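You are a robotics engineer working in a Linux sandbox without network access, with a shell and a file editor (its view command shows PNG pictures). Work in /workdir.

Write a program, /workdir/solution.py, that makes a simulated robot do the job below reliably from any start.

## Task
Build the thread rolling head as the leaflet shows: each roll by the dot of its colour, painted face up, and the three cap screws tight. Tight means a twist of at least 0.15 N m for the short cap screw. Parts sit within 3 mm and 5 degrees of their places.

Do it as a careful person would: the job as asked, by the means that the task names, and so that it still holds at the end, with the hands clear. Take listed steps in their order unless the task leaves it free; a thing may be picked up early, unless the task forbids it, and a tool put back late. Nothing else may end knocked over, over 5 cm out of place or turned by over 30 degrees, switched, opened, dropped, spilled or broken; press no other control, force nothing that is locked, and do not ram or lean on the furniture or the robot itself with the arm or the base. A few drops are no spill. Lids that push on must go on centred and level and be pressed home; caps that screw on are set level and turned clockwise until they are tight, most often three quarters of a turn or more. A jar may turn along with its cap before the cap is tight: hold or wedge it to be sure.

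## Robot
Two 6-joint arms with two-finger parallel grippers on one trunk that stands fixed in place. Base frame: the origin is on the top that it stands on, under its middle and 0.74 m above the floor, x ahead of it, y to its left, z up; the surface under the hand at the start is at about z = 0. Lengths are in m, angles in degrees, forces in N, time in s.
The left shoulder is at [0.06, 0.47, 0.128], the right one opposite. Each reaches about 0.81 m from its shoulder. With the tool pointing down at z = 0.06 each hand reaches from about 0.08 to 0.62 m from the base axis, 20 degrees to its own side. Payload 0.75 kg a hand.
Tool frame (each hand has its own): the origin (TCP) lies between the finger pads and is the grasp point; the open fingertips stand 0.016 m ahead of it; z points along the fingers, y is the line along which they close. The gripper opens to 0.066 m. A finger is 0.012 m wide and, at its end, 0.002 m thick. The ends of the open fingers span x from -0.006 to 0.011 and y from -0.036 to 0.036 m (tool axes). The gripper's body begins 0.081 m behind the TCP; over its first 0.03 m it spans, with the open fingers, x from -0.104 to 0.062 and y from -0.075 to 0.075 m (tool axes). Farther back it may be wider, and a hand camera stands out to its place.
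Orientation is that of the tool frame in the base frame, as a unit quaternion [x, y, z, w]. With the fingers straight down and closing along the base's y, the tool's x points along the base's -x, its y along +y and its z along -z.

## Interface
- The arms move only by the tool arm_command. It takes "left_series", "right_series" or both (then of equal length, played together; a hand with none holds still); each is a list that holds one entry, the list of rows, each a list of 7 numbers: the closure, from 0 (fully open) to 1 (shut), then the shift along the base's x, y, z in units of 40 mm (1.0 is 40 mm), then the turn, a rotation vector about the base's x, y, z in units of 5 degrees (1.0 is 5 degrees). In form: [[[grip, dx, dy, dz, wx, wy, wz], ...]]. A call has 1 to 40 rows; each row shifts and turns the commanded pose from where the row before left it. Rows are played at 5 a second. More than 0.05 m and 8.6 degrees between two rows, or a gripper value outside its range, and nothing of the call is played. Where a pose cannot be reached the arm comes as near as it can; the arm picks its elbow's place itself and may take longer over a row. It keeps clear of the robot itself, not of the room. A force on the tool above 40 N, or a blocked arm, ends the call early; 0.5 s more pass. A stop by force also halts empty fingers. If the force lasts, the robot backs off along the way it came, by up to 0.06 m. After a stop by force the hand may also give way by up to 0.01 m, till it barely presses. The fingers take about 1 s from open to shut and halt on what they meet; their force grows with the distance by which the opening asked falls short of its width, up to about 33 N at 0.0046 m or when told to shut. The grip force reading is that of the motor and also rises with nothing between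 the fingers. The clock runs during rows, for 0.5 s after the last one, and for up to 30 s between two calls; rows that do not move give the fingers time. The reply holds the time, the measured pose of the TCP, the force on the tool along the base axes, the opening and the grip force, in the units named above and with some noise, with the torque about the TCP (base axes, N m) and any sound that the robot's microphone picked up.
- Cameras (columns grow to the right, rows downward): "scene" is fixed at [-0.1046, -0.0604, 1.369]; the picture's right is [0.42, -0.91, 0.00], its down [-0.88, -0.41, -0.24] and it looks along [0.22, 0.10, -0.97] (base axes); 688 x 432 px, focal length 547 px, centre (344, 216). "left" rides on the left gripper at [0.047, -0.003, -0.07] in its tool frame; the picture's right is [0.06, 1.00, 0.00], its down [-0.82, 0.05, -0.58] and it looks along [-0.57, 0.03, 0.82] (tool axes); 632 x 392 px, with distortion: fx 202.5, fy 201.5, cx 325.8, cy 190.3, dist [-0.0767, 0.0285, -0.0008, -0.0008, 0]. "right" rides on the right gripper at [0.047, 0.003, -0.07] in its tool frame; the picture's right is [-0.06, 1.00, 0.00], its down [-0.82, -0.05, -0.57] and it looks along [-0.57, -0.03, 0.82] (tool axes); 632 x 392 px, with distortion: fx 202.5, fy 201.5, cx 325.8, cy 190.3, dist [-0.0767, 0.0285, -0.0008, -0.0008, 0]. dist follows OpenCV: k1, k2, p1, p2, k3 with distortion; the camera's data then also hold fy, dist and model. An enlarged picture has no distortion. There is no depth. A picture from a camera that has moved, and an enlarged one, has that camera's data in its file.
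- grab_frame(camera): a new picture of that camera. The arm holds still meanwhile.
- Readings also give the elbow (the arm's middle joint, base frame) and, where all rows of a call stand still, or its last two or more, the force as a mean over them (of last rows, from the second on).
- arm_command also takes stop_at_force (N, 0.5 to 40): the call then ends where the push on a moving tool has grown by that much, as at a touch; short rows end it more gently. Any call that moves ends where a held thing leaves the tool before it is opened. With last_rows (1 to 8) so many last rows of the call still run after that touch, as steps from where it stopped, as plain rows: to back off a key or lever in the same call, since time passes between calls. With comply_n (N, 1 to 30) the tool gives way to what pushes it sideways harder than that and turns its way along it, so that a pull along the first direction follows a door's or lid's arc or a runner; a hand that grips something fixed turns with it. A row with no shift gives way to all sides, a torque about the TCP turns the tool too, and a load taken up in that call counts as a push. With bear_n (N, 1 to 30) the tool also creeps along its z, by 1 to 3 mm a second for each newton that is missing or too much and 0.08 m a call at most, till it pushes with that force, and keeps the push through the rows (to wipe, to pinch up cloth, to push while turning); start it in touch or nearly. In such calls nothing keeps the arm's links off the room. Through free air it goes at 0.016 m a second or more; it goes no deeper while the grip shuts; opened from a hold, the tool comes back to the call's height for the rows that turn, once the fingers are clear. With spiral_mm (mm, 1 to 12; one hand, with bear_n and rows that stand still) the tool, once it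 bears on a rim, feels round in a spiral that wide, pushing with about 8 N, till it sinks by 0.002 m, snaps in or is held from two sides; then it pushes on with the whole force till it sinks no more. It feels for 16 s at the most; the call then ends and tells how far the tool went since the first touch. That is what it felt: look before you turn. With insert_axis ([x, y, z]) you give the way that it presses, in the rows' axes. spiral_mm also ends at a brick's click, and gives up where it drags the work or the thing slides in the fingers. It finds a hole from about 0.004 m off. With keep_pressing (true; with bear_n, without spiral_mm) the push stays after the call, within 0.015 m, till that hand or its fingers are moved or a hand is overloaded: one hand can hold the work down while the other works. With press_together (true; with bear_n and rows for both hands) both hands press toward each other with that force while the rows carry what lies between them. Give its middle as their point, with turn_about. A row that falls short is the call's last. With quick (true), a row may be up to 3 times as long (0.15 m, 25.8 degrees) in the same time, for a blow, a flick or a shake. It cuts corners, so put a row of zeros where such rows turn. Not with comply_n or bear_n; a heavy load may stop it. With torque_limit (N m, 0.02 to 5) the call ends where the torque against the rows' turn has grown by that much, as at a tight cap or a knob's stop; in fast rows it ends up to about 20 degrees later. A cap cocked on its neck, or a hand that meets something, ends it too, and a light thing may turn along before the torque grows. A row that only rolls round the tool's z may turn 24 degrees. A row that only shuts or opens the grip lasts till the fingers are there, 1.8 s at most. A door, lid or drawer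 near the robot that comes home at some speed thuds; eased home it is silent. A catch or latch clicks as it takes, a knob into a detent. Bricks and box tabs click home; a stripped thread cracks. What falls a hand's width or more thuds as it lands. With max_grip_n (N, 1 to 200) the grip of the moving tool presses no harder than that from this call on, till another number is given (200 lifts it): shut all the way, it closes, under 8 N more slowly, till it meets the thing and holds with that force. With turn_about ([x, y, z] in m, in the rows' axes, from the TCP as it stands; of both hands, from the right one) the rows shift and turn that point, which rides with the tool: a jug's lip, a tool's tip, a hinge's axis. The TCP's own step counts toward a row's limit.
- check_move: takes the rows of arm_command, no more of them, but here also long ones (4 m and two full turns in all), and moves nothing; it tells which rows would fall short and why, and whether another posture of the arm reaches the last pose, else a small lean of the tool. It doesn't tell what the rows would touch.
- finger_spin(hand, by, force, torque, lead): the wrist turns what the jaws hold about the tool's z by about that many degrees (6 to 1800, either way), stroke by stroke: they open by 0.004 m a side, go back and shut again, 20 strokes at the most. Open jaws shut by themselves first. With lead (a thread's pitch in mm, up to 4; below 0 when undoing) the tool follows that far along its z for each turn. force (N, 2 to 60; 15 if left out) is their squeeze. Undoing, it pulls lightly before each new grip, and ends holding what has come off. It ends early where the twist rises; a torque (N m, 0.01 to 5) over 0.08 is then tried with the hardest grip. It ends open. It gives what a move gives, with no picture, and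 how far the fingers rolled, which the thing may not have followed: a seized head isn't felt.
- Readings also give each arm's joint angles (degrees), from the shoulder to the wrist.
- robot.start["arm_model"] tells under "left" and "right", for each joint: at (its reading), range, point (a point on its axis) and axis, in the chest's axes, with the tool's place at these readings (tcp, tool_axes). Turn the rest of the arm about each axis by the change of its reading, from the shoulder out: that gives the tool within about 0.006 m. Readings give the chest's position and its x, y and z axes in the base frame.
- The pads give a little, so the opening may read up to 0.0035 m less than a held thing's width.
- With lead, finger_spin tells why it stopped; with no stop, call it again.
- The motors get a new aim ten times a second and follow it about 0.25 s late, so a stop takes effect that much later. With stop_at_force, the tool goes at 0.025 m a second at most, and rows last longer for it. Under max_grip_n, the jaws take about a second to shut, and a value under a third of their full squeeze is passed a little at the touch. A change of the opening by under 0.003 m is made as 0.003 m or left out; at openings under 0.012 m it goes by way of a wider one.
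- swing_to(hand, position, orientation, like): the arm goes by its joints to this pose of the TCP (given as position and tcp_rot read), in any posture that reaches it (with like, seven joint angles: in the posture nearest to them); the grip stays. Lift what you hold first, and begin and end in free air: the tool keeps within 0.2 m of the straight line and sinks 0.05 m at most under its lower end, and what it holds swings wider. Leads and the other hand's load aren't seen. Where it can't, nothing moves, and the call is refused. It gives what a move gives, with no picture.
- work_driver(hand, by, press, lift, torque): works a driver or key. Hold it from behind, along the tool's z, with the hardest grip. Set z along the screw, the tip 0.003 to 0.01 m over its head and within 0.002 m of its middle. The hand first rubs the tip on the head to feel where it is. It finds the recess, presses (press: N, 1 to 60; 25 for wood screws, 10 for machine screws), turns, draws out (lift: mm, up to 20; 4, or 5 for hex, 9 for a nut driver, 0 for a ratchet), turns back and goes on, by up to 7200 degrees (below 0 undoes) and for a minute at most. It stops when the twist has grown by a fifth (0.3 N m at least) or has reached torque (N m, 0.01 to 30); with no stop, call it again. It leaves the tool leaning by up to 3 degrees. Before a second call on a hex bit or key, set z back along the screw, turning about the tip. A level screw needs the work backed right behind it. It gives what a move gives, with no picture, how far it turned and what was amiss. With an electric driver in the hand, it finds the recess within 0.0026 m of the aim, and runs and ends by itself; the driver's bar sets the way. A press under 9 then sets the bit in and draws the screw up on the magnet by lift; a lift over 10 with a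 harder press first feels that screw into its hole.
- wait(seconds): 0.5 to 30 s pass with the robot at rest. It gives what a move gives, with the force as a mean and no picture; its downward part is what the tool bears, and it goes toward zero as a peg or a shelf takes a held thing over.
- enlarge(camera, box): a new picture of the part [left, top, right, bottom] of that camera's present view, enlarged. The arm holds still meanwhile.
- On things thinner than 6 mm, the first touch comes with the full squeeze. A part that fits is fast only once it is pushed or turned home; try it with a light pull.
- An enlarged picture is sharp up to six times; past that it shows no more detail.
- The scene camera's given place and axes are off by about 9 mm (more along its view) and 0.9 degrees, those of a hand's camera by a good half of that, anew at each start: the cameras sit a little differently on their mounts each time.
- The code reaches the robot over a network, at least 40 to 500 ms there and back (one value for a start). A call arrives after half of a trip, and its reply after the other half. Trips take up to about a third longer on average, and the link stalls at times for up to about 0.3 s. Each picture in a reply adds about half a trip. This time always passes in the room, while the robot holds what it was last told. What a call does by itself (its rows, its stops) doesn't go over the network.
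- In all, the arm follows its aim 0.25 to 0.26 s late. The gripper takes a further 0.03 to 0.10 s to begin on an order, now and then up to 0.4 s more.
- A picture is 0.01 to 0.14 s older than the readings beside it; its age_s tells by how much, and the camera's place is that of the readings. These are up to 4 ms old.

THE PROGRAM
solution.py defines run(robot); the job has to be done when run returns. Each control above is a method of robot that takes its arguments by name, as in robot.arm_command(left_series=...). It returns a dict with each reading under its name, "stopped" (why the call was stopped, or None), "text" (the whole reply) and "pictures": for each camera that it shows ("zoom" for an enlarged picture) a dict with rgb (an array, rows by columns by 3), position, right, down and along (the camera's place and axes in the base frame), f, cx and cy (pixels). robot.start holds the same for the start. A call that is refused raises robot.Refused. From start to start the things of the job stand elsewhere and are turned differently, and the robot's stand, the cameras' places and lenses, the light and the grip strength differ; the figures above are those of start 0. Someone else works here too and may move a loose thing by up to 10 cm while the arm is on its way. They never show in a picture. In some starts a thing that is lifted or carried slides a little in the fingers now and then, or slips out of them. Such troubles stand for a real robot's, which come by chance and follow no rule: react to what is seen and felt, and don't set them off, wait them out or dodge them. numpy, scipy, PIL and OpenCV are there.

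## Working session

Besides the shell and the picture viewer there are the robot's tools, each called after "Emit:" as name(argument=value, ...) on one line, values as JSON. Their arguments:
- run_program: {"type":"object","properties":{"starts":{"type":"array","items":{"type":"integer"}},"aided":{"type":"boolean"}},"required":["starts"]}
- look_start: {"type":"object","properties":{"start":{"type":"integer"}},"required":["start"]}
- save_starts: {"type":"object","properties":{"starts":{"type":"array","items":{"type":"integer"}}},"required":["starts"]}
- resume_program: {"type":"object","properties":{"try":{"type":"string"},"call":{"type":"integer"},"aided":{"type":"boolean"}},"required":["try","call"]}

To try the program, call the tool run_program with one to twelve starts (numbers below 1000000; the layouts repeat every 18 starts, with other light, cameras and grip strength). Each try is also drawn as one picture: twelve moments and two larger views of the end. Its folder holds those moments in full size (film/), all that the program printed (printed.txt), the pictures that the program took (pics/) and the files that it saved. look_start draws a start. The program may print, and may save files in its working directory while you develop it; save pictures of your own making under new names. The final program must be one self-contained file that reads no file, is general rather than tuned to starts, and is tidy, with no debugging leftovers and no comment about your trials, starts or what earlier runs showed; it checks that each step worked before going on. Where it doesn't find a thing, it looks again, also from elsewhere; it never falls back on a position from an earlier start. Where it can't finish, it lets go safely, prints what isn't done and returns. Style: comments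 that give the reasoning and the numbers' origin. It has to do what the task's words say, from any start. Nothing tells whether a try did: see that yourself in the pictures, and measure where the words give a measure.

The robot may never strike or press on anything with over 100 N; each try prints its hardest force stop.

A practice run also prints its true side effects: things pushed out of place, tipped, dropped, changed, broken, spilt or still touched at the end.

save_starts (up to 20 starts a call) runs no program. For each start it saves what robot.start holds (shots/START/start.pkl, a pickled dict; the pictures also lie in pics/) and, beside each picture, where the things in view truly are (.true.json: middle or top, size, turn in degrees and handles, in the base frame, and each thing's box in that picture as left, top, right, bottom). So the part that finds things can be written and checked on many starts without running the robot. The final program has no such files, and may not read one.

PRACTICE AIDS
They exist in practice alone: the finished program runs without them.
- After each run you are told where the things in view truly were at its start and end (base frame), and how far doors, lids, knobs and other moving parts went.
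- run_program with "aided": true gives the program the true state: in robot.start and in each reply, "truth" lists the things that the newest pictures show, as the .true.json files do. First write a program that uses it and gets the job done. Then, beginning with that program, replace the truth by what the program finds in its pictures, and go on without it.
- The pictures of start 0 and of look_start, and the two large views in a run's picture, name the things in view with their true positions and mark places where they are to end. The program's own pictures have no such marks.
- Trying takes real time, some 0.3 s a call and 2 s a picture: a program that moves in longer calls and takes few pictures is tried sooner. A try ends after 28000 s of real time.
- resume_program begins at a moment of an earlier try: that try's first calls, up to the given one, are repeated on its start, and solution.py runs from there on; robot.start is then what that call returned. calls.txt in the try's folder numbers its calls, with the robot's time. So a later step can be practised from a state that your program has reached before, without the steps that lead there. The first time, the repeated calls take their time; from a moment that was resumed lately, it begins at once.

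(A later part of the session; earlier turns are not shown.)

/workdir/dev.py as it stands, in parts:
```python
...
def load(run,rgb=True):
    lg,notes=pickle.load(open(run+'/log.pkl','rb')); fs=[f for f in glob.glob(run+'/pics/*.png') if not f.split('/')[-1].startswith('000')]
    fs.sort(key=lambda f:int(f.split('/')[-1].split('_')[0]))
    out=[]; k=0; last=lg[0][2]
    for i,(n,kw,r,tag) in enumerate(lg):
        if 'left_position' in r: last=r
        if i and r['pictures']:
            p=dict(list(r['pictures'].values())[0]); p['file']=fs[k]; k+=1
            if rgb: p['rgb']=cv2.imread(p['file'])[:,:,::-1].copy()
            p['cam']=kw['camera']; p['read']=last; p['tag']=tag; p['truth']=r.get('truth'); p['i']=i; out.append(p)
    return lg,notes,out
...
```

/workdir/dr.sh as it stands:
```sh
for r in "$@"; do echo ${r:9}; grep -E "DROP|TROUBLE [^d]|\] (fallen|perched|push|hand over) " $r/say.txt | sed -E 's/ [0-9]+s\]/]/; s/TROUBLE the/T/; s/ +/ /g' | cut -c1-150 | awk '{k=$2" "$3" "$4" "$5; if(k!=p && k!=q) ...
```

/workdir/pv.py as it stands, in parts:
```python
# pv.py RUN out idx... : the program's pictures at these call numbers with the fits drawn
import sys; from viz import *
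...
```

```bash
cd /workdir; for d in runs/030_start20[0-5]; do echo "== $d"; grep -E "plan|DROP|TROUBLE [^d]|\] (fallen|push|hand over|STOCK) " $d/say.txt | sed -E 's/TROUBLE the/T/; s/ +/ /g' | cut -c1-140 | awk '{k=$3" "$4" "$5" "$6; if(k!=p && k!=q)print; q=p; p=k}' | head -34; done
```

```text
== runs/030_start200
[0 0s] plan ['plate', 'plate', 'plate', 'plate', 'screw', 'screw', 'screw', 'screw', 'screw']
[59 100s] STOCK []
[198 381s] T left arm was stopped: stopped in row 28 (left hand): the held thing left the tool; the commanded pose is now the measured one
[263 495s] T fingers missed the red roll
[380 708s] DROP plate -0.04 [436.8 387. 53.1] [234.9 49.2 184.4] 
[420 959s] DROP plate 0.59 [434.7 388.4 53.1] [233.1 47.5 184.1] 
[460 1028s] DROP plate 0.64 [387.1 183.8 52.4] [233.7 48.4 182.9] 
[496 1087s] fallen plate [325.3 90.3 22.3] [ 0. -0.3 0.9] 0.98 0.99
[496 1087s] fallen plate [325.2 90.1 22.7] [ 0. -0.3 0.9] 0.98 0.99
[496 1087s] fallen plate [325.2 90. 22.8] [ 0. -0.3 0.9] 0.99 0.99
[496 1087s] STOCK []
[506 1121s] DROP plate 0.77 [324.6 83.7 62.9] [252.6 28.5 186.3] 
[542 1179s] fallen plate [303.9 69.3 27.8] [0.4 0. 0.9] 0.98 0.94
[542 1179s] fallen plate [303.8 69.4 28. ] [0.4 0. 0.9] 0.98 0.97
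[542 1179s] STOCK []
[576 1257s] DROP screw 0.8 [281.9 -87. 51.7] [307.7 179.5 144. ] 
[615 1325s] DROP screw 0.14 [ 171.9 -143.7 50.9] [175.9 45.1 180.6] 
[668 1420s] hand over screw right 26.81 [ 316.8 -151.2 6.1] [440. 6.2 4. ] [0. 1. 0.2]
[694 1496s] DROP screw -0.01 [440.8 33.5 51.8] [305.4 181.4 143.1] 
[724 1532s] STOCK []
[735 1569s] DROP screw 0.39 [440.4 34.2 51.3] [304.7 180.8 143. ] 
[790 1666s] T screw cannot be brought to the head
== runs/030_start201
[0 0s] plan ['spindle', 'spindle', 'spindle', 'spindle', 'spindle', 'spindle', 'ring', 'ring', 'ring']
[59 81s] STOCK []
[83 140s] DROP spindle 0.09 [410.6 259.6 81.9] [145.1 111.4 157.3] 
[123 195s] DROP spindle 0.26 [411.6 258.9 81.9] [193.7 107.2 158. ] 
[159 241s] fallen spindle [450.4 353.6 7. ] [ 0.8 -0.6 0. ] 1.0 1.0
[159 241s] fallen spindle [448.1 351.9 5.9] [ 0.8 -0.6 -0. ] 1.0 0.58
[159 241s] fallen spindle [448.2 351.9 5.8] [ 0.8 -0.6 -0. ] 1.0 0.6
[159 241s] STOCK []
[191 300s] DROP spindle 0.02 [400.1 217.5 80.6] [241.5 201.8 118.1] 
[228 346s] fallen spindle [449.9 353.6 7. ] [ 0.8 -0.6 0. ] 1.0 1.0
[240 375s] fallen spindle [398.2 221.4 35.3] [-0.1 0.2 1. ] 0.9 0.89
[240 375s] fallen spindle [397.6 221.1 35.3] [-0. 0.3 1. ] 0.9 0.86
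[240 375s] STOCK []
[250 399s] DROP spindle 0.3 [396. 222.6 81.5] [242.9 201.4 114.5] 
[287 446s] fallen spindle [450.4 353.5 7. ] [ 0.8 -0.6 0. ] 1.0 1.0
[287 446s] fallen spindle [447.6 350.9 5.2] [ 0.8 -0.6 -0. ] 1.0 0.72
[287 446s] fallen spindle [447.7 351. 5.2] [ 0.8 -0.6 -0. ] 1.0 0.65
[287 446s] fallen spindle [218.1 258.2 7. ] [ 0.1 -1. 0. ] 1.0 1.0
[287 446s] fallen spindle [214.5 257.5 6.8] [ 0.1 -1. -0. ] 1.0 0.66
[287 446s] fallen spindle [214.6 257.4 6.7] [ 0.1 -1. 0. ] 1.0 0.66
[287 446s] STOCK []
[310 489s] hand over spindle left 14.46 [217.5 258.5 7. ] [278.4 18.4 7. ] [0.7 0.7 0. ]
[335 548s] DROP spindle 0.07 [305.5 44.5 48.2] [261.6 142.8 112.2] 
[372 594s] fallen spindle [290.7 34.8 7. ] [0.7 0.7 0. ] 1.0 1.0
[372 594s] fallen spindle [291.9 31.5 6.5] [ 0.7 0.7 -0. ] 1.0 0.6
[372 594s] fallen spindle [291.7 31.5 6.6] [ 0.7 0.7 -0. ] 1.0 0.63
[372 594s] STOCK []
[383 620s] DROP spindle 0.86 [296. 39.9 47.9] [262.7 143.7 110.9] 
[430 685s] fallen spindle [223.5 118.3 7. ] [0.7 0.7 0. ] 1.0 1.0
[430 685s] STOCK []
[430 685s] push spindle left 3.21 [223.5 118.3 7. ] [39. 22.5 0. ] [ 0. 0.5 -0.9]
[432 691s] T spindle is not where it was
== runs/030_start202
[0 0s] plan ['spindle', 'spindle', 'spindle', 'spindle', 'spindle', 'spindle', 'ring', 'ring', 'ring']
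[59 95s] STOCK []
[69 126s] DROP spindle 0.64 [472.3 168.3 83.3] [204.2 46.4 157.9] 
[105 178s] fallen spindle [310.5 65.2 7. ] [0.8 0.5 0. ] 1.0 1.0
[105 178s] fallen spindle [310.6 61.3 6.4] [ 0.9 0.5 -0. ] 1.0 0.61
[105 178s] fallen spindle [310.5 61.2 6.4] [ 0.9 0.5 -0. ] 1.0 0.61
[105 178s] STOCK []
[115 203s] DROP spindle 0.48 [460.7 126.1 83. ] [189.3 44.6 157.8] 
[151 255s] fallen spindle [306.1 68. 6.1] [ 0.8 0.5 -0. ] 1.0 0.62
[151 255s] fallen spindle [306.5 68.3 5.8] [0.8 0.5 0. ] 1.0 0.63
[153 258s] fallen spindle [306.6 70. 6.5] [ 0.8 0.5 -0. ] 1.0 0.78
[153 258s] fallen spindle [324.1 53. 7. ] [0.9 0.4 0. ] 1.0 1.0
[153 258s] fallen spindle [324.3 53.5 6.3] [0.9 0.4 0. ] 1.0 0.78
[153 258s] fallen spindle [306.7 70.2 6.4] [ 0.8 0.5 -0. ] 1.0 0.68
[153 258s] fallen spindle [324.1 53. 7. ] [0.9 0.4 0. ] 1.0 1.0
[153 258s] fallen spindle [324.3 53.6 6.3] [0.9 0.4 0. ] 1.0 0.79
[153 258s] STOCK []
[185 327s] DROP spindle 0.17 [332.2 57.4 49.3] [159.2 179.5 109.7] 
[299 529s] fallen spindle [319. 57.4 7. ] [0.8 0.6 0. ] 1.0 1.0
[299 529s] STOCK []
[302 539s] T spindle is not where it was
== runs/030_start203
[0 0s] plan ['plate', 'plate', 'plate', 'plate', 'screw', 'screw', 'screw', 'screw', 'screw']
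[59 82s] STOCK []
[301 530s] DROP plate 0.61 [351.8 381.8 54.3] [213.1 61.9 184.1] 
[337 573s] fallen plate [326.1 189.9 32.3] [-0. 0. 1.] 1.0 0.99
[337 573s] fallen plate [325.9 190. 32.8] [-0. 0. 1.] 1.0 0.99
[337 573s] STOCK []
[347 597s] DROP plate -0.15 [327.6 189.2 75.5] [214. 62.5 185.7] 
[383 640s] fallen plate [319.5 183.2 32. ] [-0. 0. 1.] 0.99 0.99
[383 640s] fallen plate [319.3 183.3 32.6] [-0. 0. 1.] 0.99 0.99
[383 640s] fallen plate [319.2 183.4 32.7] [-0. 0. 1.] 0.99 0.99
[383 640s] STOCK []
[393 663s] DROP plate 0.53 [320.7 183.3 75.8] [214. 62.7 185.1] 
[429 875s] fallen plate [285.3 119.7 37.7] [0.1 0. 1. ] 0.98 0.96
[429 875s] STOCK []
[439 903s] DROP plate -0.04 [287.5 121.6 78.5] [214.1 62.7 186.2] 
[475 955s] fallen plate [284.2 121.9 37.6] [0.1 0.1 1. ] 0.99 0.95
[475 955s] fallen plate [284.2 121.8 37.7] [0.1 0.1 1. ] 0.99 0.97
[475 955s] STOCK []
[507 1024s] DROP screw 0.12 [350.1 -5. 49.9] [170.1 136.1 233.8] 
[546 1083s] DROP screw 0.49 [339.5 13.5 45.9] [214.3 84.1 148.9] 
[599 1170s] hand over screw right 15.7 [ 376.9 -155.1 6.1] [290.2 49.8 4. ] [ 0.7 -0.7 0.2]
[624 1234s] DROP screw 0.73 [313.3 27.6 47.6] [213.6 85.1 149.8] 
[667 1302s] STOCK []
[667 1302s] push screw left 5.2 [276. 127.2 6.1] [ 0. 45. 0.] [-0. -0.3 -1. ]
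[675 1329s] T screw had to be pushed free
[719 1401s] STOCK []
[719 1401s] push screw left 2.3 [273.2 158. 6.1] [-11.6 -43.5 0. ] [-0. -0.3 -1. ]
[727 1425s] T screw had to be pushed free
[771 1492s] STOCK []
[771 1492s] push screw left 4.78 [275.8 128.5 6.1] [ 0. 45. 0.] [ 0.2 -0.2 -1. ]
[779 1518s] T screw had to be pushed free
[823 1590s] STOCK []
[823 1590s] hand over screw left 28.68 [274.4 167.5 6.1] [330.2 -30.2 4. ] [ 0.7 -0.7 0.2]
[848 1658s] DROP screw 0.8 [353.8 -58.9 45.1] [214.5 84.6 149.4] 
== runs/030_start204
[0 0s] plan ['roll', 'roll', 'roll', 'roll', 'plate', 'plate', 'plate', 'plate', 'plate']
[59 83s] STOCK []
[214 361s] DROP red roll 0.11 [184.4 19.6 57.3] [244.2 -3.6 146.3] 
[253 412s] DROP red roll 0.82 [187.8 24.5 57.7] [234.3 118.1 145. ] 
[319 514s] DROP blue roll 0.46 [269.1 -55. 57.8] [297.5 -6.2 148.7] 
[359 570s] DROP blue roll -0.05 [271.7 -23.2 56.8] [337.3 38. 189.3] 
== runs/030_start205
[0 0s] plan ['roll', 'roll', 'roll', 'roll', 'plate', 'plate', 'plate', 'plate', 'plate']
[59 85s] STOCK []
[209 390s] DROP red roll 0.17 [ 122.5 -193.6 55.7] [164. 299.6 145.6] 
[251 462s] DROP red roll 0.89 [ 191.1 -134.4 56.8] [210.6 325.9 145.4] 
[283 502s] T red roll is not where it was
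```

```bash
cd /workdir; for d in runs/030_start20[6-9] runs/030_start21*; do echo "== $d"; grep -E "plan|DROP|TROUBLE [^d]|\] (fallen|push|hand over|STOCK) " $d/say.txt | sed -E 's/TROUBLE the/T/; s/ +/ /g' | cut -c1-140 | awk '{k=$3" "$4" "$5" "$6; if(k!=p && k!=q)print; q=p; p=k}' | head -24; done; ls runs/030_start201 | head -30; cat runs/030_start201/printed.txt
```

```text
== runs/030_start206
[0 0s] plan ['roll', 'roll', 'roll', 'roll', 'plate', 'plate', 'plate', 'plate', 'plate']
[59 106s] STOCK []
[244 488s] DROP red roll 0.26 [143.4 -51.2 57. ] [428.5 74.1 146.8] 
[285 557s] DROP red roll 0.25 [174. -40.1 57.1] [431. 75.4 186.1] 
[321 612s] fallen red roll [234.1 -58.6 17. ] [-0.2 -1. 0. ] 0.66 0.87
[321 612s] STOCK []
[321 612s] hand over red roll left 13.97 [234.1 -58.6 17. ] [260. 93. 18.] [-0. -1. 0.]
[347 672s] T red roll is not in the fingers as it was taken
== runs/030_start207
[0 0s] plan ['plate', 'plate', 'plate', 'plate', 'screw', 'screw', 'screw', 'screw', 'screw']
[59 102s] STOCK []
[287 603s] DROP plate 0.16 [ 49.4 306.1 52.9] [186.7 67.1 142.7] 
[327 672s] DROP plate 0.56 [ 54.7 291.9 52.8] [216.9 61.4 140.9] 
== runs/030_start208
[0 0s] plan ['spindle', 'spindle', 'spindle', 'spindle', 'spindle', 'spindle', 'ring', 'ring', 'ring']
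[59 95s] STOCK []
[69 125s] DROP spindle 0.04 [456.6 140.3 80.8] [176.4 58.2 114.8] 
[110 192s] DROP spindle 0.26 [457.7 140.6 81.2] [183.5 46.4 114.4] 
[166 302s] fallen spindle [468.3 55.1 35.4] [-0.2 0.2 1. ] 0.82 0.68
[166 302s] fallen spindle [467.5 56.3 36.7] [-0. 0. 1.] 0.82 0.87
[168 310s] fallen spindle [468.9 55.5 35.2] [0.1 0.2 1. ] 0.82 0.73
[172 324s] fallen spindle [468.7 55. 35.3] [-0.1 0.2 1. ] 0.68 0.55
[186 362s] fallen spindle [462.3 99.3 35.5] [-0.1 0.2 1. ] 0.68 0.71
[186 362s] fallen spindle [462.4 99.3 35.5] [-0.2 0.2 1. ] 0.68 0.64
[255 445s] STOCK ['spindle']
[290 517s] DROP spindle 0.01 [467.6 55.9 81.5] [331.6 98.5 118.2] 
[348 632s] fallen spindle [468.3 55.5 35.4] [-0. -0. 1.] 0.75 0.85
[366 680s] fallen spindle [468.8 55.2 35.4] [-0. -0. 1.] 0.85 0.7
[366 680s] fallen spindle [469. 55.3 35.4] [-0. -0. 1.] 0.85 0.75
[366 680s] fallen spindle [468.8 55.5 35.3] [-0. -0. 1.] 0.85 0.67
== runs/030_start209
[0 0s] plan ['spindle', 'spindle', 'spindle', 'spindle', 'spindle', 'spindle', 'ring', 'ring', 'ring']
[59 80s] STOCK []
[83 142s] DROP spindle 0.81 [291.7 121. 82.8] [168.1 31.4 115.7] 
[120 190s] fallen spindle [135.9 11. 7. ] [0.8 0.6 0. ] 1.0 1.0
[120 190s] fallen spindle [138.2 8.1 6.4] [ 0.8 0.6 -0. ] 1.0 0.62
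[120 190s] fallen spindle [138.3 8.2 6.4] [ 0.8 0.6 -0. ] 1.0 0.64
[120 190s] STOCK []
[130 211s] DROP spindle 0.07 [302.9 165.1 81.8] [206.5 53.1 155.7] 
[166 257s] fallen spindle [135.8 11.1 7. ] [0.8 0.6 0. ] 1.0 1.0
[166 257s] fallen spindle [137.2 7.4 6.8] [0.8 0.6 0. ] 1.0 0.61
[166 257s] fallen spindle [137.8 7.8 6.6] [ 0.8 0.6 -0. ] 1.0 0.55
[166 257s] STOCK []
[201 322s] DROP spindle -0.14 [299.1 170.9 84.2] [170.5 194.4 115.8] 
[238 370s] fallen spindle [135.5 10.6 7. ] [0.8 0.6 0. ] 1.0 1.0
[238 370s] fallen spindle [137.9 7.8 6.4] [ 0.8 0.6 -0. ] 1.0 0.62
[238 370s] fallen spindle [137.9 7.7 6.4] [ 0.8 0.6 -0. ] 1.0 0.64
[238 370s] fallen spindle [138.9 7.8 6.3] [ 0.8 0.6 -0. ] 1.0 0.7
[238 370s] fallen spindle [139. 7.8 6.4] [ 0.8 0.6 -0. ] 1.0 0.68
[240 371s] fallen spindle [137.3 9.6 6.7] [0.8 0.6 0. ] 1.0 0.7
[240 371s] fallen spindle [137.4 9.6 6.8] [0.8 0.6 0. ] 1.0 0.68
[242 377s] fallen spindle [136.9 10.2 7.4] [0.8 0.6 0. ] 1.0 0.67
[246 388s] fallen spindle [136.6 9.3 6.9] [0.8 0.6 0. ] 1.0 0.69
[246 388s] fallen spindle [136.6 9.4 6.9] [0.8 0.6 0. ] 1.0 0.69
[246 388s] fallen spindle [136.6 9.5 7. ] [0.8 0.6 0. ] 1.0 0.66
== runs/030_start210
[0 0s] plan ['roll', 'roll', 'roll', 'roll', 'plate', 'plate', 'plate', 'plate', 'plate']
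[59 96s] STOCK []
[208 403s] DROP red roll -0.11 [157.6 -53.2 58.1] [196.5 36.1 147. ] 
[247 465s] DROP red roll 0.52 [151.8 -54.9 58.9] [243.3 108.7 140.7] 
== runs/030_start211
[0 0s] plan ['roll', 'roll', 'roll', 'roll', 'plate', 'plate', 'plate', 'plate', 'plate']
[59 106s] STOCK []
[153 308s] T ring is not where it was
[240 483s] DROP red roll 0.16 [ 197. -102.6 58.2] [205.8 67. 187.5] 
[279 552s] DROP red roll 0.62 [194.9 -99.6 57.7] [234.8 119.4 142.8] 
ck_112.pkl
ck_123.pkl
ck_159.pkl
ck_181.pkl
ck_191.pkl
ck_240.pkl
ck_250.pkl
ck_287.pkl
ck_310.pkl
ck_324.pkl
ck_335.pkl
ck_372.pkl
ck_383.pkl
ck_430.pkl
ck_432.pkl
ck_59.pkl
ck_73.pkl
ck_83.pkl
log.pkl
pics
printed.txt
say.txt
solution.py
Trouble: dropped
Trouble: dropped
Trouble: dropped
Trouble: dropped
Trouble: dropped
Trouble: dropped
Trouble: the spindle is not where it was
```

```bash
cd /workdir; cat > lt.py <<'E'
# lt.py RUN word from [to]: true places of matching things seen in calls from..to
import pickle,sys,numpy as np
run,word,a=sys.argv[1],sys.argv[2],int(sys.argv[3]); b=int(sys.argv[4]) if len(sys.argv)>4 else 10**6
lg,notes=pickle.load(open(run+'/log.pkl','rb')); seen=[]
for i,l in enumerate(lg):
    if a<=i<=b and l[2].get('pictures'):
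        for t in l[2].get('truth') or []:
            if any(w in t['name'] for w in word.split(',')):
                k=(t['name'],tuple(t['centre']),t.get('tilt'),t.get('yaw'))
                if not any(k[0]==s[0] and np.linalg.norm(np.subtract(k[1],s[1]))<.003 for s in seen): seen.append(k); print(i,k)
print('log length',len(lg))
E
for x in "201 spindle,body 384" "202 spindle,body 186" "208 spindle,body 111" "209 spindle,body 202" "205 red,body,block 252" "206 red,body,block 286" "210 red,body,block 248" "211 red,body,block 280" "200 screw,body,block 736" "203 screw,body,block 850"; do set -- $x; echo "== $1"; python3 lt.py runs/030_start$1 $2 $3; done; cat pv.py
```

```text
== 201
390 ('rolling head body', (0.184, 0.167, 0.035), 0, -109.0)
390 ('roll spindle', (0.205, 0.185, 0.052), 0, 137.0)
390 ('roll spindle', (0.236, 0.126, 0.007), 90, 137.0)
390 ('roll spindle', (0.157, 0.176, 0.052), 0, -138.0)
390 ('spindle block', (0.406, 0.22, 0.011), 0, -104.0)
log length 400
== 202
192 ('rolling head body', (0.22, 0.111, 0.035), 0, 35.0)
192 ('roll spindle', (0.314, 0.075, 0.007), 90, -58.0)
192 ('roll spindle', (0.324, 0.061, 0.007), 90, -55.0)
192 ('roll spindle', (0.192, 0.108, 0.052), 0, -159.0)
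192 ('spindle block', (0.466, 0.132, 0.011), 0, -102.0)
log length 350
== 208
117 ('rolling head body', (0.256, 0.09, 0.035), 0, -70.0)
117 ('roll spindle', (0.496, 0.161, 0.021), 126, -127.0)
117 ('roll spindle', (0.47, 0.105, 0.036), 0, -81.0)
117 ('roll spindle', (0.477, 0.061, 0.036), 0, -81.0)
117 ('spindle block', (0.47, 0.105, 0.011), 0, -81.0)
266 ('roll spindle', (0.179, 0.075, 0.1), 1, -115.0)
270 ('roll spindle', (0.23, 0.08, 0.078), 1, -115.0)
280 ('roll spindle', (0.23, 0.08, 0.052), 0, -115.0)
log length 350
== 209
208 ('rolling head body', (0.187, 0.117, 0.035), 0, -42.0)
208 ('roll spindle', (0.168, 0.095, 0.052), 0, -43.0)
208 ('roll spindle', (0.314, 0.201, 0.029), 91, -11.0)
208 ('roll spindle', (0.144, 0.011, 0.007), 90, -53.0)
208 ('spindle block', (0.307, 0.169, 0.011), 0, -104.0)
348 ('roll spindle', (0.426, 0.304, 0.035), 94, -179.0)
355 ('roll spindle', (0.428, 0.301, 0.007), 90, 180.0)
log length 400
== 205
257 ('rolling head body', (0.139, 0.272, 0.035), 0, 140.0)
257 ('red thread roll', (0.272, 0.269, 0.019), 23, 154.0)
257 ('spindle block', (0.389, 0.07, 0.011), 0, -83.0)
265 ('screw block', (0.32, -0.18, 0.028), 0, -90.0)
log length 350
== 206
291 ('rolling head body', (0.375, 0.08, 0.035), 0, 118.0)
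291 ('red thread roll', (0.232, -0.057, 0.018), 90, 168.0)
291 ('spindle block', (0.294, 0.268, 0.011), 0, -74.0)
304 ('screw block', (0.37, -0.13, 0.028), 0, -90.0)
332 ('red thread roll', (0.258, 0.082, 0.048), 92, -178.0)
339 ('red thread roll', (0.261, 0.081, 0.017), 90, 180.0)
347 ('red thread roll', (0.399, 0.094, 0.128), 1, 87.0)
log length 350
== 210
253 ('rolling head body', (0.265, 0.076, 0.035), 0, -99.0)
253 ('red thread roll', (0.203, 0.019, 0.018), 90, 126.0)
253 ('spindle block', (0.446, 0.141, 0.011), 0, -103.0)
267 ('screw block', (0.385, -0.122, 0.028), 0, -94.0)
log length 350
== 211
285 ('rolling head body', (0.244, 0.086, 0.035), 0, -97.0)
285 ('red thread roll', (0.233, 0.012, 0.018), 90, 172.0)
285 ('spindle block', (0.433, 0.215, 0.011), 0, -112.0)
299 ('screw block', (0.352, -0.135, 0.028), 0, -92.0)
log length 350
== 200
741 ('rolling head body', (0.21, 0.075, 0.035), 0, -131.0)
741 ('short cap screw', (0.244, 0.045, 0.079), 0, -59.0)
741 ('short cap screw', (0.269, 0.138, 0.005), 81, 160.0)
741 ('short cap screw', (0.323, 0.088, 0.005), 81, 90.0)
741 ('spindle block', (0.308, 0.197, 0.011), 0, -102.0)
754 ('screw block', (0.373, -0.034, 0.028), 0, -89.0)
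776 ('short cap screw', (0.239, 0.179, 0.127), 1, -117.0)
780 ('short cap screw', (0.219, 0.119, 0.106), 3, -117.0)
790 ('short cap screw', (0.218, 0.119, 0.079), 0, -119.0)
log length 916
== 203
855 ('rolling head body', (0.189, 0.086, 0.035), 0, 109.0)
855 ('short cap screw', (0.223, 0.056, 0.079), 0, -60.0)
855 ('short cap screw', (0.373, 0.104, 0.005), 81, -64.0)
855 ('short cap screw', (0.311, 0.155, 0.019), 23, -117.0)
855 ('spindle block', (0.313, 0.152, 0.011), 0, -94.0)
873 ('screw block', (0.32, -0.18, 0.028), 0, -90.0)
903 ('short cap screw', (0.144, 0.197, 0.127), 1, 63.0)
907 ('short cap screw', (0.145, 0.071, 0.104), 2, 64.0)
916 ('short cap screw', (0.146, 0.071, 0.079), 0, 63.0)
log length 1091
# pv.py RUN out idx... : the program's pictures at these call numbers with the fits drawn
import sys; from viz import *
run=sys.argv[1]; idx=[int(x) for x in sys.argv[3:]]
lg,notes,ps=load(run,False); F={i:k for i,a,k in notes if a[0]=='fits'}; ims=[]; L=[]
for i in idx:
    p=min(ps,key=lambda p:abs(p['i']-i)); im=(255*(cv2.imread(p['file'])/255)**.7).astype('u1')
    for px,g in F.get(p['i'],{}).get('fits',[]):
        for (x,y),k in zip(px,g): cv2.circle(im,(int(x*8+.5),int(y*8+.5)),8,(0,255,255) if k>.5 else (0,0,255),-1,cv2.LINE_AA,3)
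    ims.append(im); L.append(p['i'])
sheet(ims,sys.argv[2],cols=2 if len(ims)<=4 else 3,scale=.9 if len(ims)<=4 else .66,labels=L)
```

```bash
cd /workdir; sed -n '/\] DROP red roll 0.89/,$p' runs/030_start205/say.txt | cut -c1-170 | grep -v "perched?" | head -30; echo; sed -n '/\] DROP red roll 0.52/,$p' runs/030_start210/say.txt | cut -c1-170 | head -30;  echo; sed -n '/\] DROP red roll 0.62/,$p' runs/030_start211/say.txt | cut -c1-170 | head -24; echo;  sed -n '/\] hand over red roll/,$p' runs/030_start206/say.txt | cut -c1-170 | grep -vE "trim|settle" | head -20
```

```text
[251 462s] DROP red roll 0.89 [ 191.1 -134.4   56.8] [210.6 325.9 145.4] 
[251 462s] TROUBLE dropped
[280 490s] survey: missing [] head [139.7 272.6  -0.1] 0.98 leaflet(442,-23) leaflet(442,-17) spindle block(390,72) screw block(322,-178) plate(328,271) red roll(268,267)
[280 490s] STOCK []
[280 490s] fetch red roll left 2.5 [267.6 267.1  12.6] lean 0.0
[283 502s]   look red roll [ 31 100  33 100] [ 1.1 -0.1  1.7] 1.97
[283 502s]   leaning? []
[283 502s] TROUBLE the red roll is not where it was
[313 533s] survey: missing ['red roll'] head [139.9 272.7  -0.2] 0.99 leaflet(442,-23) leaflet(442,-17) spindle block(390,71) screw block(322,-178) plate(328,271) screw(3
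[315 541s]   head 0.9 0.73 [-0.5  0.1  0.3] [0.  0.1 0. ]
[315 541s]   seated red roll 0 0.0 0.77 [-0.9  1.6  0.1] [ 0.1  0.2 -0. ]
[315 541s]   seated blue roll 1 0.0 0.79 [-0.7  0.3 -3.3] [ 0.2 -0.1  0. ]
[315 541s]   seated yellow roll 2 0.0 0.9 [-0.5  0.7  1.3] [-0.3 -0.4 -0. ]
[318 550s]   head 0.72 0.71 [ 0.1  0.1 -0.1] [ 0.1 -0.1  0. ]
[318 550s]   seated red roll 0 0.0 0.86 [ 0.1  0.9 -2.5] [-0.7  0.4  0. ]
[318 550s]   seated blue roll 1 0.0 0.77 [ 0.3  0.8 -2.4] [-0.3 -0.2  0. ]
[318 550s]   seated yellow roll 2 0.0 0.8 [ 0.1  0.2 -0. ] [-0.1  0.2  0. ]
[320 554s]   head 0.97 0.71 [ 0.  -0.1  0.4] [-0.  0.  0.]
[320 554s]   seated red roll 0 0.0 0.96 [0.7 0.3 1. ] [-0.3 -0.2  0. ]
[320 554s]   seated blue roll 1 0.0 0.96 [ 0.5  0.6 -1.1] [-0.3  0.2 -0. ]
[320 554s]   seated yellow roll 2 0.05 0.93 [ 0.7 -0.3 -3.9] [ 0.4  0.1 -0. ]
[320 554s]   fallen? red roll [264.7 265.4  13. ] 767.91 [55  0 23 21 27 25 22 21 27 25] 1.0
[320 554s]   fallen? red roll [264.8 265.5  13. ] 767.82 [54  0 22 26 22 25 22 26 22 25] 1.0
[320 554s]   fallen? red roll [264.9 265.4  13. ] 772.15 [56  0 23 24 28 25 23 24 28 25] 1.0
[320 554s]   fallen? red roll [264.7 263.1  13. ] 520.26 [61  0 31 25 25 30 16 25 34 33] 1.0
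[320 554s]   fallen? red roll [264.8 263.2  13. ] 531.14 [59  0 23 20 25 29 16 25 32 32] 1.0
[320 554s]   fallen? red roll [264.5 263.2  13. ] 513.54 [62  0 23 26 27 28 18 25 31 30] 1.0
[320 554s]   hunch red roll [268.6 267.3  13. ] [0. 0. 1.] 0.62
[356 647s] closer: missing ['red roll']
[360 650s]   fallen? red roll [262.9 275.8  13. ] 957.57 [48  0 33 36 30 29 31 25 16 24] 0.97

[247 465s] DROP red roll 0.52 [151.8 -54.9  58.9] [243.3 108.7 140.7] 
[247 465s] TROUBLE dropped
[277 504s] survey: missing ['red roll'] head [258.5  77.2   0.1] 0.89 leaflet(562,-185) leaflet(545,64) screw block(379,-121) spindle block(439,141) plate(508,384) screw(
[279 513s]   head 1.0 0.71 [ 0.4 -0.1 -0. ] [0. 0. 0.]
[279 513s]   seated red roll 0 0.0 0.96 [-1.4  0.2 -0.9] [-0.  -0.8  0. ]
[279 513s]   seated blue roll 1 0.0 0.95 [ 0.6  0.3 -3. ] [0.  0.4 0. ]
[279 513s]   seated yellow roll 2 0.0 0.95 [-0.6 -0.3 -1.3] [ 0.7 -0.4  0. ]
[281 516s]   head 0.91 0.74 [-0.1  0.2 -0.1] [ 0.1 -0.1 -0. ]
[281 516s]   seated red roll 0 0.0 0.79 [-0.  0. -0.] [-0. -0.  0.]
[281 516s]   seated blue roll 1 0.0 0.88 [ 0.4  0.7 -1.1] [-0.3  0.2  0. ]
[281 516s]   seated yellow roll 2 0.0 0.82 [ 0.9  0.7 -0.6] [ 0.1  0.4 -0. ]
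[284 525s]   head 0.76 0.7 [ 0.  -0.3  0.2] [-0.1 -0.1  0. ]
[284 525s]   seated red roll 0 0.0 0.78 [ 0.3  0.2 -2.1] [-0.4  1.2 -0. ]
[284 525s]   seated blue roll 1 0.0 0.73 [-0.5  0.1 -4.7] [-0.1  0.3  0. ]
[284 525s]   seated yellow roll 2 0.0 0.94 [-0.1 -0.   2.4] [ 0.2  0.3 -0. ]
[284 525s]   fallen? red roll [199.9  20.1  13. ] 959.18 [ 0 35 24  0  0  0 29 41 33 58] 0.48
[284 525s]   fallen? red roll [200.4  22.9  13. ] 867.34 [ 0 26 38  0  0  0 34 47 46 55] 0.4
[284 525s]   fallen? red roll [196.6  22.   13. ] 1521.33 [ 0 27 31 86  0  0 29 57 38 35] 1.0
[284 525s]   fallen? red roll [196.6  22.1  13. ] 1522.99 [ 0 24 24 86  0  0 12 58 37 37] 1.0
[284 525s]   fallen? red roll [202.3  21.9  13. ] 928.49 [ 0 24 48 34 27 22 43 22  0  0] 0.45
[284 525s]   fallen? red roll [197.4  23.5  13. ] 1005.72 [ 0 34 46 59 27 34 34  0  0  0] 1.0
[284 525s]   fallen? red roll [197.6  23.2  13. ] 1000.21 [ 0 36 42 52 35 53 34 39  0 39] 1.0
[286 529s]   perched? red roll 0.33 0.91 [207.9  66.1  51.6] [-0.8  0.6 -0.1]
[288 534s]   fallen? red roll [200.1  23.   13. ] 1135.9 [ 0 11 10 47 15 31 10 46 15 31] 1.0
[288 534s]   perched? red roll 0.26 0.52 [214.2  93.2  51.1] [ 0.5 -0.8 -0.1]
[290 539s]   fallen? red roll [197.9  19.1  13. ] 1922.3 [ 0 26 26 91  0  0 23 61 22 35] 1.0
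[290 539s]   perched? red roll 0.27 0.91 [213.5  64.4  52.4] [-0.7 -0.8  0. ]
[292 546s]   perched? red roll 0.26 0.54 [289.9  89.2  52.2] [-0.6  0.8 -0. ]
[294 549s]   perched? red roll 0.38 1.0 [459.2 175.7  41.4] [-1.   0.2  0. ]
[296 555s]   perched? red roll 0.49 1.0 [433.2 198.3  40.6] [-0.2 -1.  -0. ]

[279 552s] DROP red roll 0.62 [194.9 -99.6  57.7] [234.8 119.4 142.8] 
[279 552s] TROUBLE dropped
[309 594s] survey: missing ['red roll'] head [252.1  88.4  -0.1] 0.9 leaflet(551,58) leaflet(551,57) spindle block(440,218) screw block(361,-133) screw(471,-67) screw(440
[311 602s]   head 0.98 0.7 [-0.1 -0.2  0.2] [0. 0. 0.]
[311 602s]   seated red roll 0 0.0 0.96 [-1.6  0.3 -0.8] [-0.1 -0.8  0. ]
[311 602s]   seated blue roll 1 0.0 0.94 [ 0.6 -0.  -3.5] [0.1 0.3 0. ]
[311 602s]   seated yellow roll 2 0.0 0.92 [-1.4  0.7 -0.9] [-0.1 -0.7  0. ]
[313 606s]   head 0.92 0.75 [-0.2 -0.4 -0.6] [ 0.  -0.1 -0. ]
[313 606s]   seated red roll 0 0.0 0.77 [ 0.2  0.3 -1.3] [0.3 0.2 0. ]
[313 606s]   seated blue roll 1 0.0 0.86 [ 0.5  0.9 -1.5] [-0.   1.3  0. ]
[313 606s]   seated yellow roll 2 0.0 0.82 [0.5 0.4 0.1] [0.  0.3 0. ]
[316 616s]   head 0.79 0.69 [0.2 0.  0.5] [ 0.  -0.1 -0. ]
[316 616s]   seated red roll 0 0.0 0.8 [ 0.   0.  -1.4] [-0.1  0.2  0. ]
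[316 616s]   seated blue roll 1 0.0 0.76 [-1.   0.2 -1.4] [ 0.  -0.2  0. ]
[316 616s]   seated yellow roll 2 0.0 0.95 [-0.3  0.6  2.6] [-0.3 -0.2 -0. ]
[316 616s]   fallen? red roll [244.4   5.2  13. ] 401.05 [ 0 40 45 37  0  0 25 26 67 39] 0.27
[318 620s]   perched? red roll 0.37 0.77 [266.1  33.9  52.1] [-0.9  0.3  0. ]
[320 626s]   fallen? red roll [239.7  15.   13. ] 1010.82 [ 0 19 39 24 51 17 28 15 52 19] 0.74
[320 626s]   perched? red roll 0.23 0.53 [200.2 102.5  52.4] [-0.6 -0.8  0.1]
[322 630s]   perched? red roll 0.26 0.78 [253.4  93.   52.4] [ 0.7 -0.7  0. ]
[324 634s]   fallen? red roll [241.5   7.7  13. ] 559.22 [ 0 23 23  0  0 26 24 28 45 29] 0.62
[324 634s]   perched? red roll 0.22 0.76 [277.2  74.9  51.9] [-0.8 -0.6  0. ]
[326 639s]   perched? red roll 0.33 1.0 [414.8 187.6  40.8] [ 0.9 -0.4  0. ]
[328 646s]   perched? red roll 0.33 1.0 [457.2 223.7  40.1] [ 1.  -0.3 -0.1]

[321 612s] hand over red roll left 13.97 [234.1 -58.6  17. ] [260.  93.  18.] [-0. -1.  0.]
[323 619s]   look red roll [ 72 100  72 100] [-0.4 -0.6  0. ] 1.57
[328 630s]     down [ 0.7  0.5 -0.5] [-70.3  41.7  64.9  -4.3  66.3  33.7]
[329 631s]   shut 35.1 33.3 [0.3 1.1 1.2]
[332 637s]   slid? 0.73 0.74 [ 0. -0. -0.]
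[332 637s]   load 0.73 0.92 grip [ 1.  -0.1 -0.9] foot [ 0.8 -0.2 -2.3] [-0.   4.6 -0.5]
[334 642s]   lower to -2.0 [-0.3 -0.3  0.3] [-1.5  1.3  4.2] 35.1
[336 647s] fetch red roll left 13.11 [259.6  79.7  18. ] lean 30.0
[339 652s]   look red roll [ 65 100  66 100] [ 1.9 -0.4  0.8] 0.53
[339 652s]   leaning? [(np.float64(0.6931593249806265), np.float64(0.5557184179962777), array([ 1.9, -0.3,  0.6]))]
[343 662s]     down [-0.1 -0.9  0.3] [-68.5  46.3  61.5  12.3 101.7  21.5]
[344 663s]   shut 34.3 33.2 [-0.7  0.   0. ]
[345 666s] deliver red roll 0 7.89 lean 59.68
[347 672s]   slid? 0.32 0.17 [-2.8 -0.3  0.8]
[347 672s]   load 0.32 0.89 grip [ 0.5  0.2 -0.4] foot [ 0.6  0.  -0.6] [ 0.   0.8 -0.8]
[347 672s] TROUBLE the red roll is not in the fingers as it was taken
[348 674s] put aside red roll
[350 680s]   slid? 0.8 0.8 [ 0. -0. -0.]
[350 680s]   load 0.8 0.89 grip [-0.2 -0.1  0.6] foot [-0.2  0.1  0.6] [-0.  -0.   0.5]
[352 686s]   lower to -2.0 [-1.2 -0.5  0. ] [ 0.3 -0.8  6.6] 34.3
```

```bash
cd /workdir; cat src/p2_vision.py
```

```text
# ---------------------------------------------------------------- pictures

# Colours are handled as logarithms: brightness, red over green and blue over green. Exposure and
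# colour cast then only add constants, which the green mat of the bench gives away.
MAT = np.array([0.0, -0.42, -0.20])         # the mat's own colour in neutral light
ANY, BRIGHTER, DARKER = np.zeros(3), np.array([1.0, 0, 0]), np.array([-1.0, 0, 0])


def opposed(v):
    """Red, green and blue as their mean, red less green and blue less green."""
    return np.dstack([v.mean(2), v[..., 0] - v[..., 1], v[..., 2] - v[..., 1]])


class View:
    """What a hand's camera would see with the tool at some pose."""

    def __init__(self, arm, tool):
        self.arm, self.opening, self.held = arm, arm.opening, arm.held
        self.f, self.size = arm.lens["f"], np.array(VIEW)
        self.centre = self.size / 2
        self.locate(tool)

    def locate(self, tool):
        self.tool, self.camera = tool, tool * self.arm.mount
        self.fingers = [s.at(tool) for s in fingers(self.opening)]
        self.load = [s.at(tool) for s in self.held.solids] if self.held else []
        self.margin = (1.2 if self.arm.calibrated else 9) * MM      # round the fingers

    def project(self, points):
        v = (np.asarray(points) - self.camera.p) @ self.camera.R
        return v[..., :2] / np.maximum(v[..., 2:], 1e-3) * self.f + self.centre

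    def rays(self, pixels):
        v = (np.asarray(pixels, float) - self.centre) / self.f
        return unit(np.concatenate([v, np.ones_like(v[..., :1])], -1) @ self.camera.R.T)

    def on_level(self, pixels, z):
        """Where the pixels' lines of sight meet the level z."""
        rays = self.rays(pixels)
        return self.camera.p + rays * (z - self.camera.p[2]) / np.minimum(rays[..., 2:], -0.05)

    def scale(self, point):
        """Pixels per metre at a point."""
        return self.f / max((point - self.camera.p) @ self.camera.axis, 0.02)

    def sees(self, points, solids=(), past_load=False):
        """Which points are in the picture and not hidden by the hand, its load or the solids."""
        pixels = self.project(points)
        seen = np.all((pixels > 3) & (pixels < self.size - 4), -1)
        for solid in self.fingers + ([] if past_load else self.load):
            seen &= ~solid.hides(self.camera.p, points, self.margin)
        for solid in solids:
            seen &= ~solid.hides(self.camera.p, points)
        return seen

    def sees_end(self, shape, pose):
        """Whether the camera has a fair view of one end face of a turned part."""
        eye = pose.inverse()(self.camera.p) - shape.middle
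        return abs(eye[2]) - shape.middle[2] > 0.3 * length(eye)

    def visible(self, shape, pose, solids=(), past_load=False):
        """The visible edge points of a shape, and their share of its outline."""
        outline = shape.outline(pose.inverse()(self.camera.p))
        seen = self.sees(pose(outline[:, 0]), list(solids) + [s.at(pose) for s in shape.hiding], past_load)
        return outline[seen], seen.mean()


class Shot(View):
    """An enlarged picture of a hand's camera."""

    def __init__(self, picture, arm):
        self.q = arm.angles_of(picture)
        super().__init__(arm, arm.true(self.q))
        self.f, self.centre = picture["f"], np.array([picture["cx"], picture["cy"]]) - 0.5
        smooth = cv2.GaussianBlur(np.asarray(picture["rgb"], np.float32), (0, 0), 0.9) + 8
        self.size = np.array(smooth.shape[1::-1])
        self.colours = opposed(np.log(smooth))
        _, red, blue = self.balance()
        # Edges are located on plain values: in logarithms they would shift toward the dark side.
        self.plain = opposed(smooth / np.exp(np.float32([red, 0, blue])))
        self.rgb = picture["rgb"]; self.fits = []; arm.robot.shot(self)  #DBG

    def balance(self):
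        """Shift the colours so that the mat gets its own; keep the last shift if little is seen."""
        sample = self.colours[::4, ::4].reshape(-1, 3)
        known = self.arm.cast
        c = sample - (0 if known is None else known)
        wide = 0.22 if known is None else 0.10
        mat = (np.abs(c[:, 1] - MAT[1]) < wide) & (np.abs(c[:, 2] - MAT[2]) < wide) & (sample[:, 0] > 3.9)
        if mat.mean() > 0.1:
            shift = np.median(sample[mat], 0) - MAT
            self.arm.cast = shift if known is None else np.r_[shift[0], 0.8 * known[1:] + 0.2 * shift[1:]]
        cast = np.float32([4.8, 0, 0] if self.arm.cast is None else self.arm.cast)
        self.colours -= cast
        return cast

    def sample(self, pixels, image=None):
        pixels = np.atleast_3d(np.float32(pixels))
        return cv2.remap(self.colours if image is None else image, pixels[..., 0], pixels[..., 1],
                         cv2.INTER_LINEAR, borderMode=cv2.BORDER_REPLICATE)

    def share(self, paint, points, solids=(), past_load=False):
        """The share of the points in view that have this colour; NaN if hardly any are in view."""
        seen = self.sees(points, solids, past_load)
        if seen.mean() < 0.25:
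            return np.nan
        return is_paint(paint, self.sample(self.project(points[seen])[None])[0]).mean()

    def mask(self, paint, solids=()):
        """The pixels of one colour, but for those on the hand, its load and the solids."""
        free = np.ones(self.size[::-1], np.uint8)
        for solid in self.fingers + self.load + list(solids):
            front = solid.corners[(solid.corners - self.camera.p) @ self.camera.axis > 0.015]
            if len(front):
                hull = cv2.convexHull(np.clip(self.project(front), -9000, 9000).astype(np.int32))
                cv2.fillConvexPoly(free, hull, 0)
        free = cv2.distanceTransform(free, cv2.DIST_L2, 3) > self.scale(self.tool.p) * self.margin
        return is_paint(paint, self.colours) & free

    def blobs(self, mask, z, least, most):
        """Connected patches of a mask, as they would lie on the level z, if their area (mm^2) fits."""
        _, labels, stats, _ = cv2.connectedComponentsWithStats(mask.astype(np.uint8))
        found = []
        for i in np.flatnonzero(stats[1:, 4] >= 12) + 1:
            x, y, w, h, _ = stats[i]
            pixels = np.argwhere(labels[y:y + h, x:x + w] == i)[:, ::-1] + (x, y)
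            points = self.on_level(pixels, z)
            depth = (points - self.camera.p) @ self.camera.axis
            areas = depth**3 / self.f**2 / max(self.camera.p[2] - z, 0.01) / MM**2
            if least <= areas.sum() <= most:
                found.append(Blob(points, areas, pixels))
        return found


class Blob:
    def __init__(self, points, areas, pixels):
        self.points, self.pixels, self.area = points, pixels, areas.sum()
        self.centre = areas @ points / self.area
        spread, axes = np.linalg.eigh(np.cov(points[:, :2].T, aweights=areas))
        self.width, self.length = np.sqrt(12 * np.maximum(spread, 0))   # of a rectangle that wide
        self.yaw = np.arctan2(axes[1, 1], axes[0, 1])


def is_paint(paint, colours):
    """The colour classes, with brightness counted from the mat's."""
    light, red, blue = np.moveaxis(colours, -1, 0)
    if paint == "red":
        return (red > 0.5) & (red - blue > 0.5) & (blue > -0.5) & (light > -0.9)
    if paint == "yellow":
        return (blue < -0.5) & (red > -0.03) & (red < 0.55) & (light > -0.6)
    if paint == "blue":
        return (blue > 0.27) & (blue - red > 0.55) & (light > -0.8)
    if paint == "grey":
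        return (np.abs(red) < 0.2) & (blue > -0.14) & (blue < 0.22) & (light > -0.6)
    if paint == "pale":
        return (np.abs(red) < 0.2) & (blue > -0.14) & (blue < 0.22) & (light > -0.1)
    if paint == "black":
        return light < -0.7
    mat = (np.abs(red - MAT[1]) < 0.17) & (np.abs(blue - MAT[2]) < 0.14) & (light > -0.7)
    return mat if paint == "mat" else ~mat


# ---------------------------------------------------------------- fitting shapes to edges
# An outline is an array of edge points, each of four rows: place, tangent, outward direction and
# the change of colour to expect on the way out (zero: any).

def circle(radius, z, centre=(0, 0), change=ANY, count=24):
    """A level circle, in mm."""
    a = (np.arange(count) + 0.5) * 2 * np.pi / count
    out = heading(a)
    return np.stack([(radius * out + (centre[0], centre[1], z)) * MM, heading(a + np.pi / 2), out,
                     np.broadcast_to(change, out.shape)], 1)


def stretch(a, b, out, change=ANY, count=8):
    """A straight edge, in mm."""
    a, b = np.array(a, float), np.array(b, float)
    places = (a + ((np.arange(count) + 0.5) / count)[:, None] * (b - a)) * MM
    return np.stack(np.broadcast_arrays(places, unit(b - a), unit(out), change), 1)


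def polygon(corners, z, change=ANY, spacing=4.0):
    """A level polygon with its corners counter-clockwise, in mm."""
    corners = np.c_[corners, np.full(len(corners), z)]
    return np.vstack([stretch(a, b, np.cross(b - a, EZ), change, int(length(b - a) / spacing) + 1)
                      for a, b in zip(corners, np.roll(corners, -1, 0))])


def silhouette(profile, eye, change=ANY):
    """The contour that a turned part shows to an eye (in m, in the part's frame). The profile
    lists radius and height (in mm), outward along its underside and inward along its top."""
    profile, eye, edges = np.array(profile, float), eye / MM, []
    steps = unit(np.diff(profile, axis=0))
    for (r, z), before, after in zip(profile[1:], steps, steps[1:]):
        if before[0] * after[1] <= before[1] * after[0]:
            continue                                    # a hollow corner shows no contour
        ring = circle(r, z, change=change, count=int(3 * r) + 12)
        normals = [dz * ring[:, 2] - dr * EZ for dr, dz in (before, after)]
        faces = [np.sum(n * (eye - ring[:, 0] / MM), 1) > 0 for n in normals]
        ring[:, 2] = unit(normals[0] + normals[1])
        edges.append(ring[faces[0] != faces[1]])
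    for (r, z0), (r1, z1) in zip(profile, profile[1:]):
        if r == r1 and z0 < z1 and r < length(eye[:2]):
            sides = heading(np.arctan2(eye[1], eye[0]) + np.array([1, -1]) * np.arccos(r / length(eye[:2])))
            count = int((z1 - z0) / 1.5 * length(unit(eye)[:2])) + 1
            edges += [stretch(r * s + z0 * EZ, r * s + z1 * EZ, s, change, count) for s in sides]
    return np.vstack(edges)


def trace(shot, pose, outline):
    """An outline's pixels and their outward normals."""
    points = pose(outline[:, 0])
    pixels = shot.project(points)
    along, out = (shot.project(points + 1e-4 * outline[:, k] @ pose.R.T) - pixels for k in (1, 2))
    normals = unit(along[:, ::-1] * (1, -1))
    return pixels, normals * np.where(np.sum(normals * out, 1) < 0, -1, 1)[:, None]


def steepness(shot, pixels, normals, changes, offsets):
    """How fast the colour changes as expected at offsets along the normals, per pixel and as a
    share of the brightness there."""
    line = pixels[:, None] + offsets[:, None] * normals[:, None]
    ahead, behind = (shot.sample(line + side * normals[:, None], shot.plain) for side in (1, -1))
    change = (ahead - behind) / (ahead + behind)[..., :1].mean(1, keepdims=True)
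    return np.where(changes.any(1)[:, None], np.einsum("ijk,ik->ij", change, changes), length(change))


EDGE = 0.022        # a change per pixel that stands well clear of the pictures' grain


def votes(shot, places, normals, changes, step):
    """How well the picture's edges, give or take step pixels, agree with each of many placings
    (n, m, 2) of an outline."""
    blurred = cv2.GaussianBlur(shot.colours, (0, 0), step / 2)
    change = shot.sample(places + normals * step, blurred) - shot.sample(places - normals * step, blurred)
    strength = np.where(changes.any(1), np.sum(change * changes, -1), length(change))
    return np.clip(strength, -0.1, 0.3).mean(1)


def best_shift(shot, pose, outline, reach):
    """The shift in the picture, by up to reach, at which most edges agree with an outline."""
    pixels, normals = trace(shot, pose, outline)
    scale = shot.scale(pose(outline[:, 0].mean(0)))
    step = max(1.5, reach * scale / 16)
    grid = np.arange(-reach * scale, reach * scale + step / 2, step)
    shifts = np.stack(np.meshgrid(grid, grid), -1).reshape(-1, 2)
    nearness = 1 - 0.1 * length(shifts) / (reach * scale)
    return shifts[np.argmax(votes(shot, pixels + shifts[:, None], normals, outline[:, 3], step) * nearness)]


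def painted_right(shot, shape, pose, solids, in_hand):
    """Whether the end that a roll shows has its paint if it is the top, and none if it is not."""
    top = pose.inverse()(shot.camera.p)[2] > shape.middle[2]
    if not shape.paint or not shot.sees_end(shape, pose):
        return True
    share = shot.share(shape.paint, pose(rim(shape.width / 3, shape.height * top)), solids, in_hand)
    return not (share < 0.25 if top else share > 0.25)


def fit(shot, shape, start, sigma, reach=2 * MM, search=0.0, solids=(), in_hand=False):
    """Move a shape from the pose start until its outline lies on the picture's edges.

    sigma says how far it may stray along and about the base's axes (in hand: the tool's). reach
    is how far off an edge may be at first, search how far to look for the shape as a whole before
    that. The solids may hide pieces of it.
    """
    sigma, pivot = np.asarray(sigma, float), start(shape.middle)
    axes = shot.tool.R if in_hand else np.eye(3)

    def placed(x):
        R = turn(axes @ x[3:])
        return Pose(pivot + axes @ x[:3] + R @ (start.p - pivot), R @ start.R)

    def misses(x):
        return np.sum((shot.project(placed(x)(outline[:, 0])) - targets) * normals, 1)

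    def improved(x, weights, soft):
        """One Gauss-Newton step toward the targets; misses above soft (px) count for little."""
        base = misses(x)
        J = np.stack([(misses(x + 1e-5 * e) - base) / 1e-5 for e in np.eye(6)], 1)
        step = np.zeros(6)
        for k in range(4):
            w = weights / (1 + ((base + J @ step) / (soft * (2 if k == 0 else 1)))**2) / max(soft, 1)**2
            step = -np.linalg.solve(J.T @ (J * w[:, None]) + np.diag(sigma**-2), J.T @ (w * base) + x / sigma**2)
        return x + step

    x, scale = np.zeros(6), shot.scale(pivot)
    for width in [0] * bool(search) + list(np.geomspace(max(reach * scale, 2.5), max(0.4 * MM * scale, 2.0), 4)):
        outline, seen = shot.visible(shape, placed(x), solids, in_hand)
        if len(outline) < 8:
            return Thing(shape, start, 0.0, seen)
        pixels, normals = trace(shot, placed(x), outline)
        if not width:
            targets = pixels + best_shift(shot, start, outline, search)
            x = improved(x, 1e3, 30)
            continue
        # Each edge point goes for the steepest change near it, located between the samples.
        offsets = np.arange(-width, width + 0.25, 0.5)
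        steep = steepness(shot, pixels, normals, outline[:, 3], offsets)
        peak = (steep[:, 1:-1] >= steep[:, :-2]) & (steep[:, 1:-1] >= steep[:, 2:])
        liking = np.sqrt(np.maximum(steep[:, 1:-1], 0)) * peak * np.exp(-0.5 * (offsets[1:-1] / width)**2)
        k, i = np.argmax(liking, 1) + 1, np.arange(len(outline))
        a, b, c = steep[i, k - 1], steep[i, k], steep[i, k + 1]
        offset = offsets[k] + 0.5 * np.clip(0.5 * (a - c) / np.minimum(a - 2 * b + c, -1e-9), -1, 1)
        weights = np.clip(b / EDGE - 0.4, 0, 1) * peak[i, k - 1]
        targets = pixels + offset[:, None] * normals
        x = improved(x, weights, width / 3)
    good = weights * (np.abs(misses(x)) < max(1.0, 0.3 * MM * scale))
    good *= painted_right(shot, shape, placed(x), solids, in_hand)
    shot.fits.append((shot.project(placed(x)(outline[:, 0])), good))  #DBG
    return Thing(shape, placed(x), good.mean(), seen, scale, outline[good > 0.5, 0])
```

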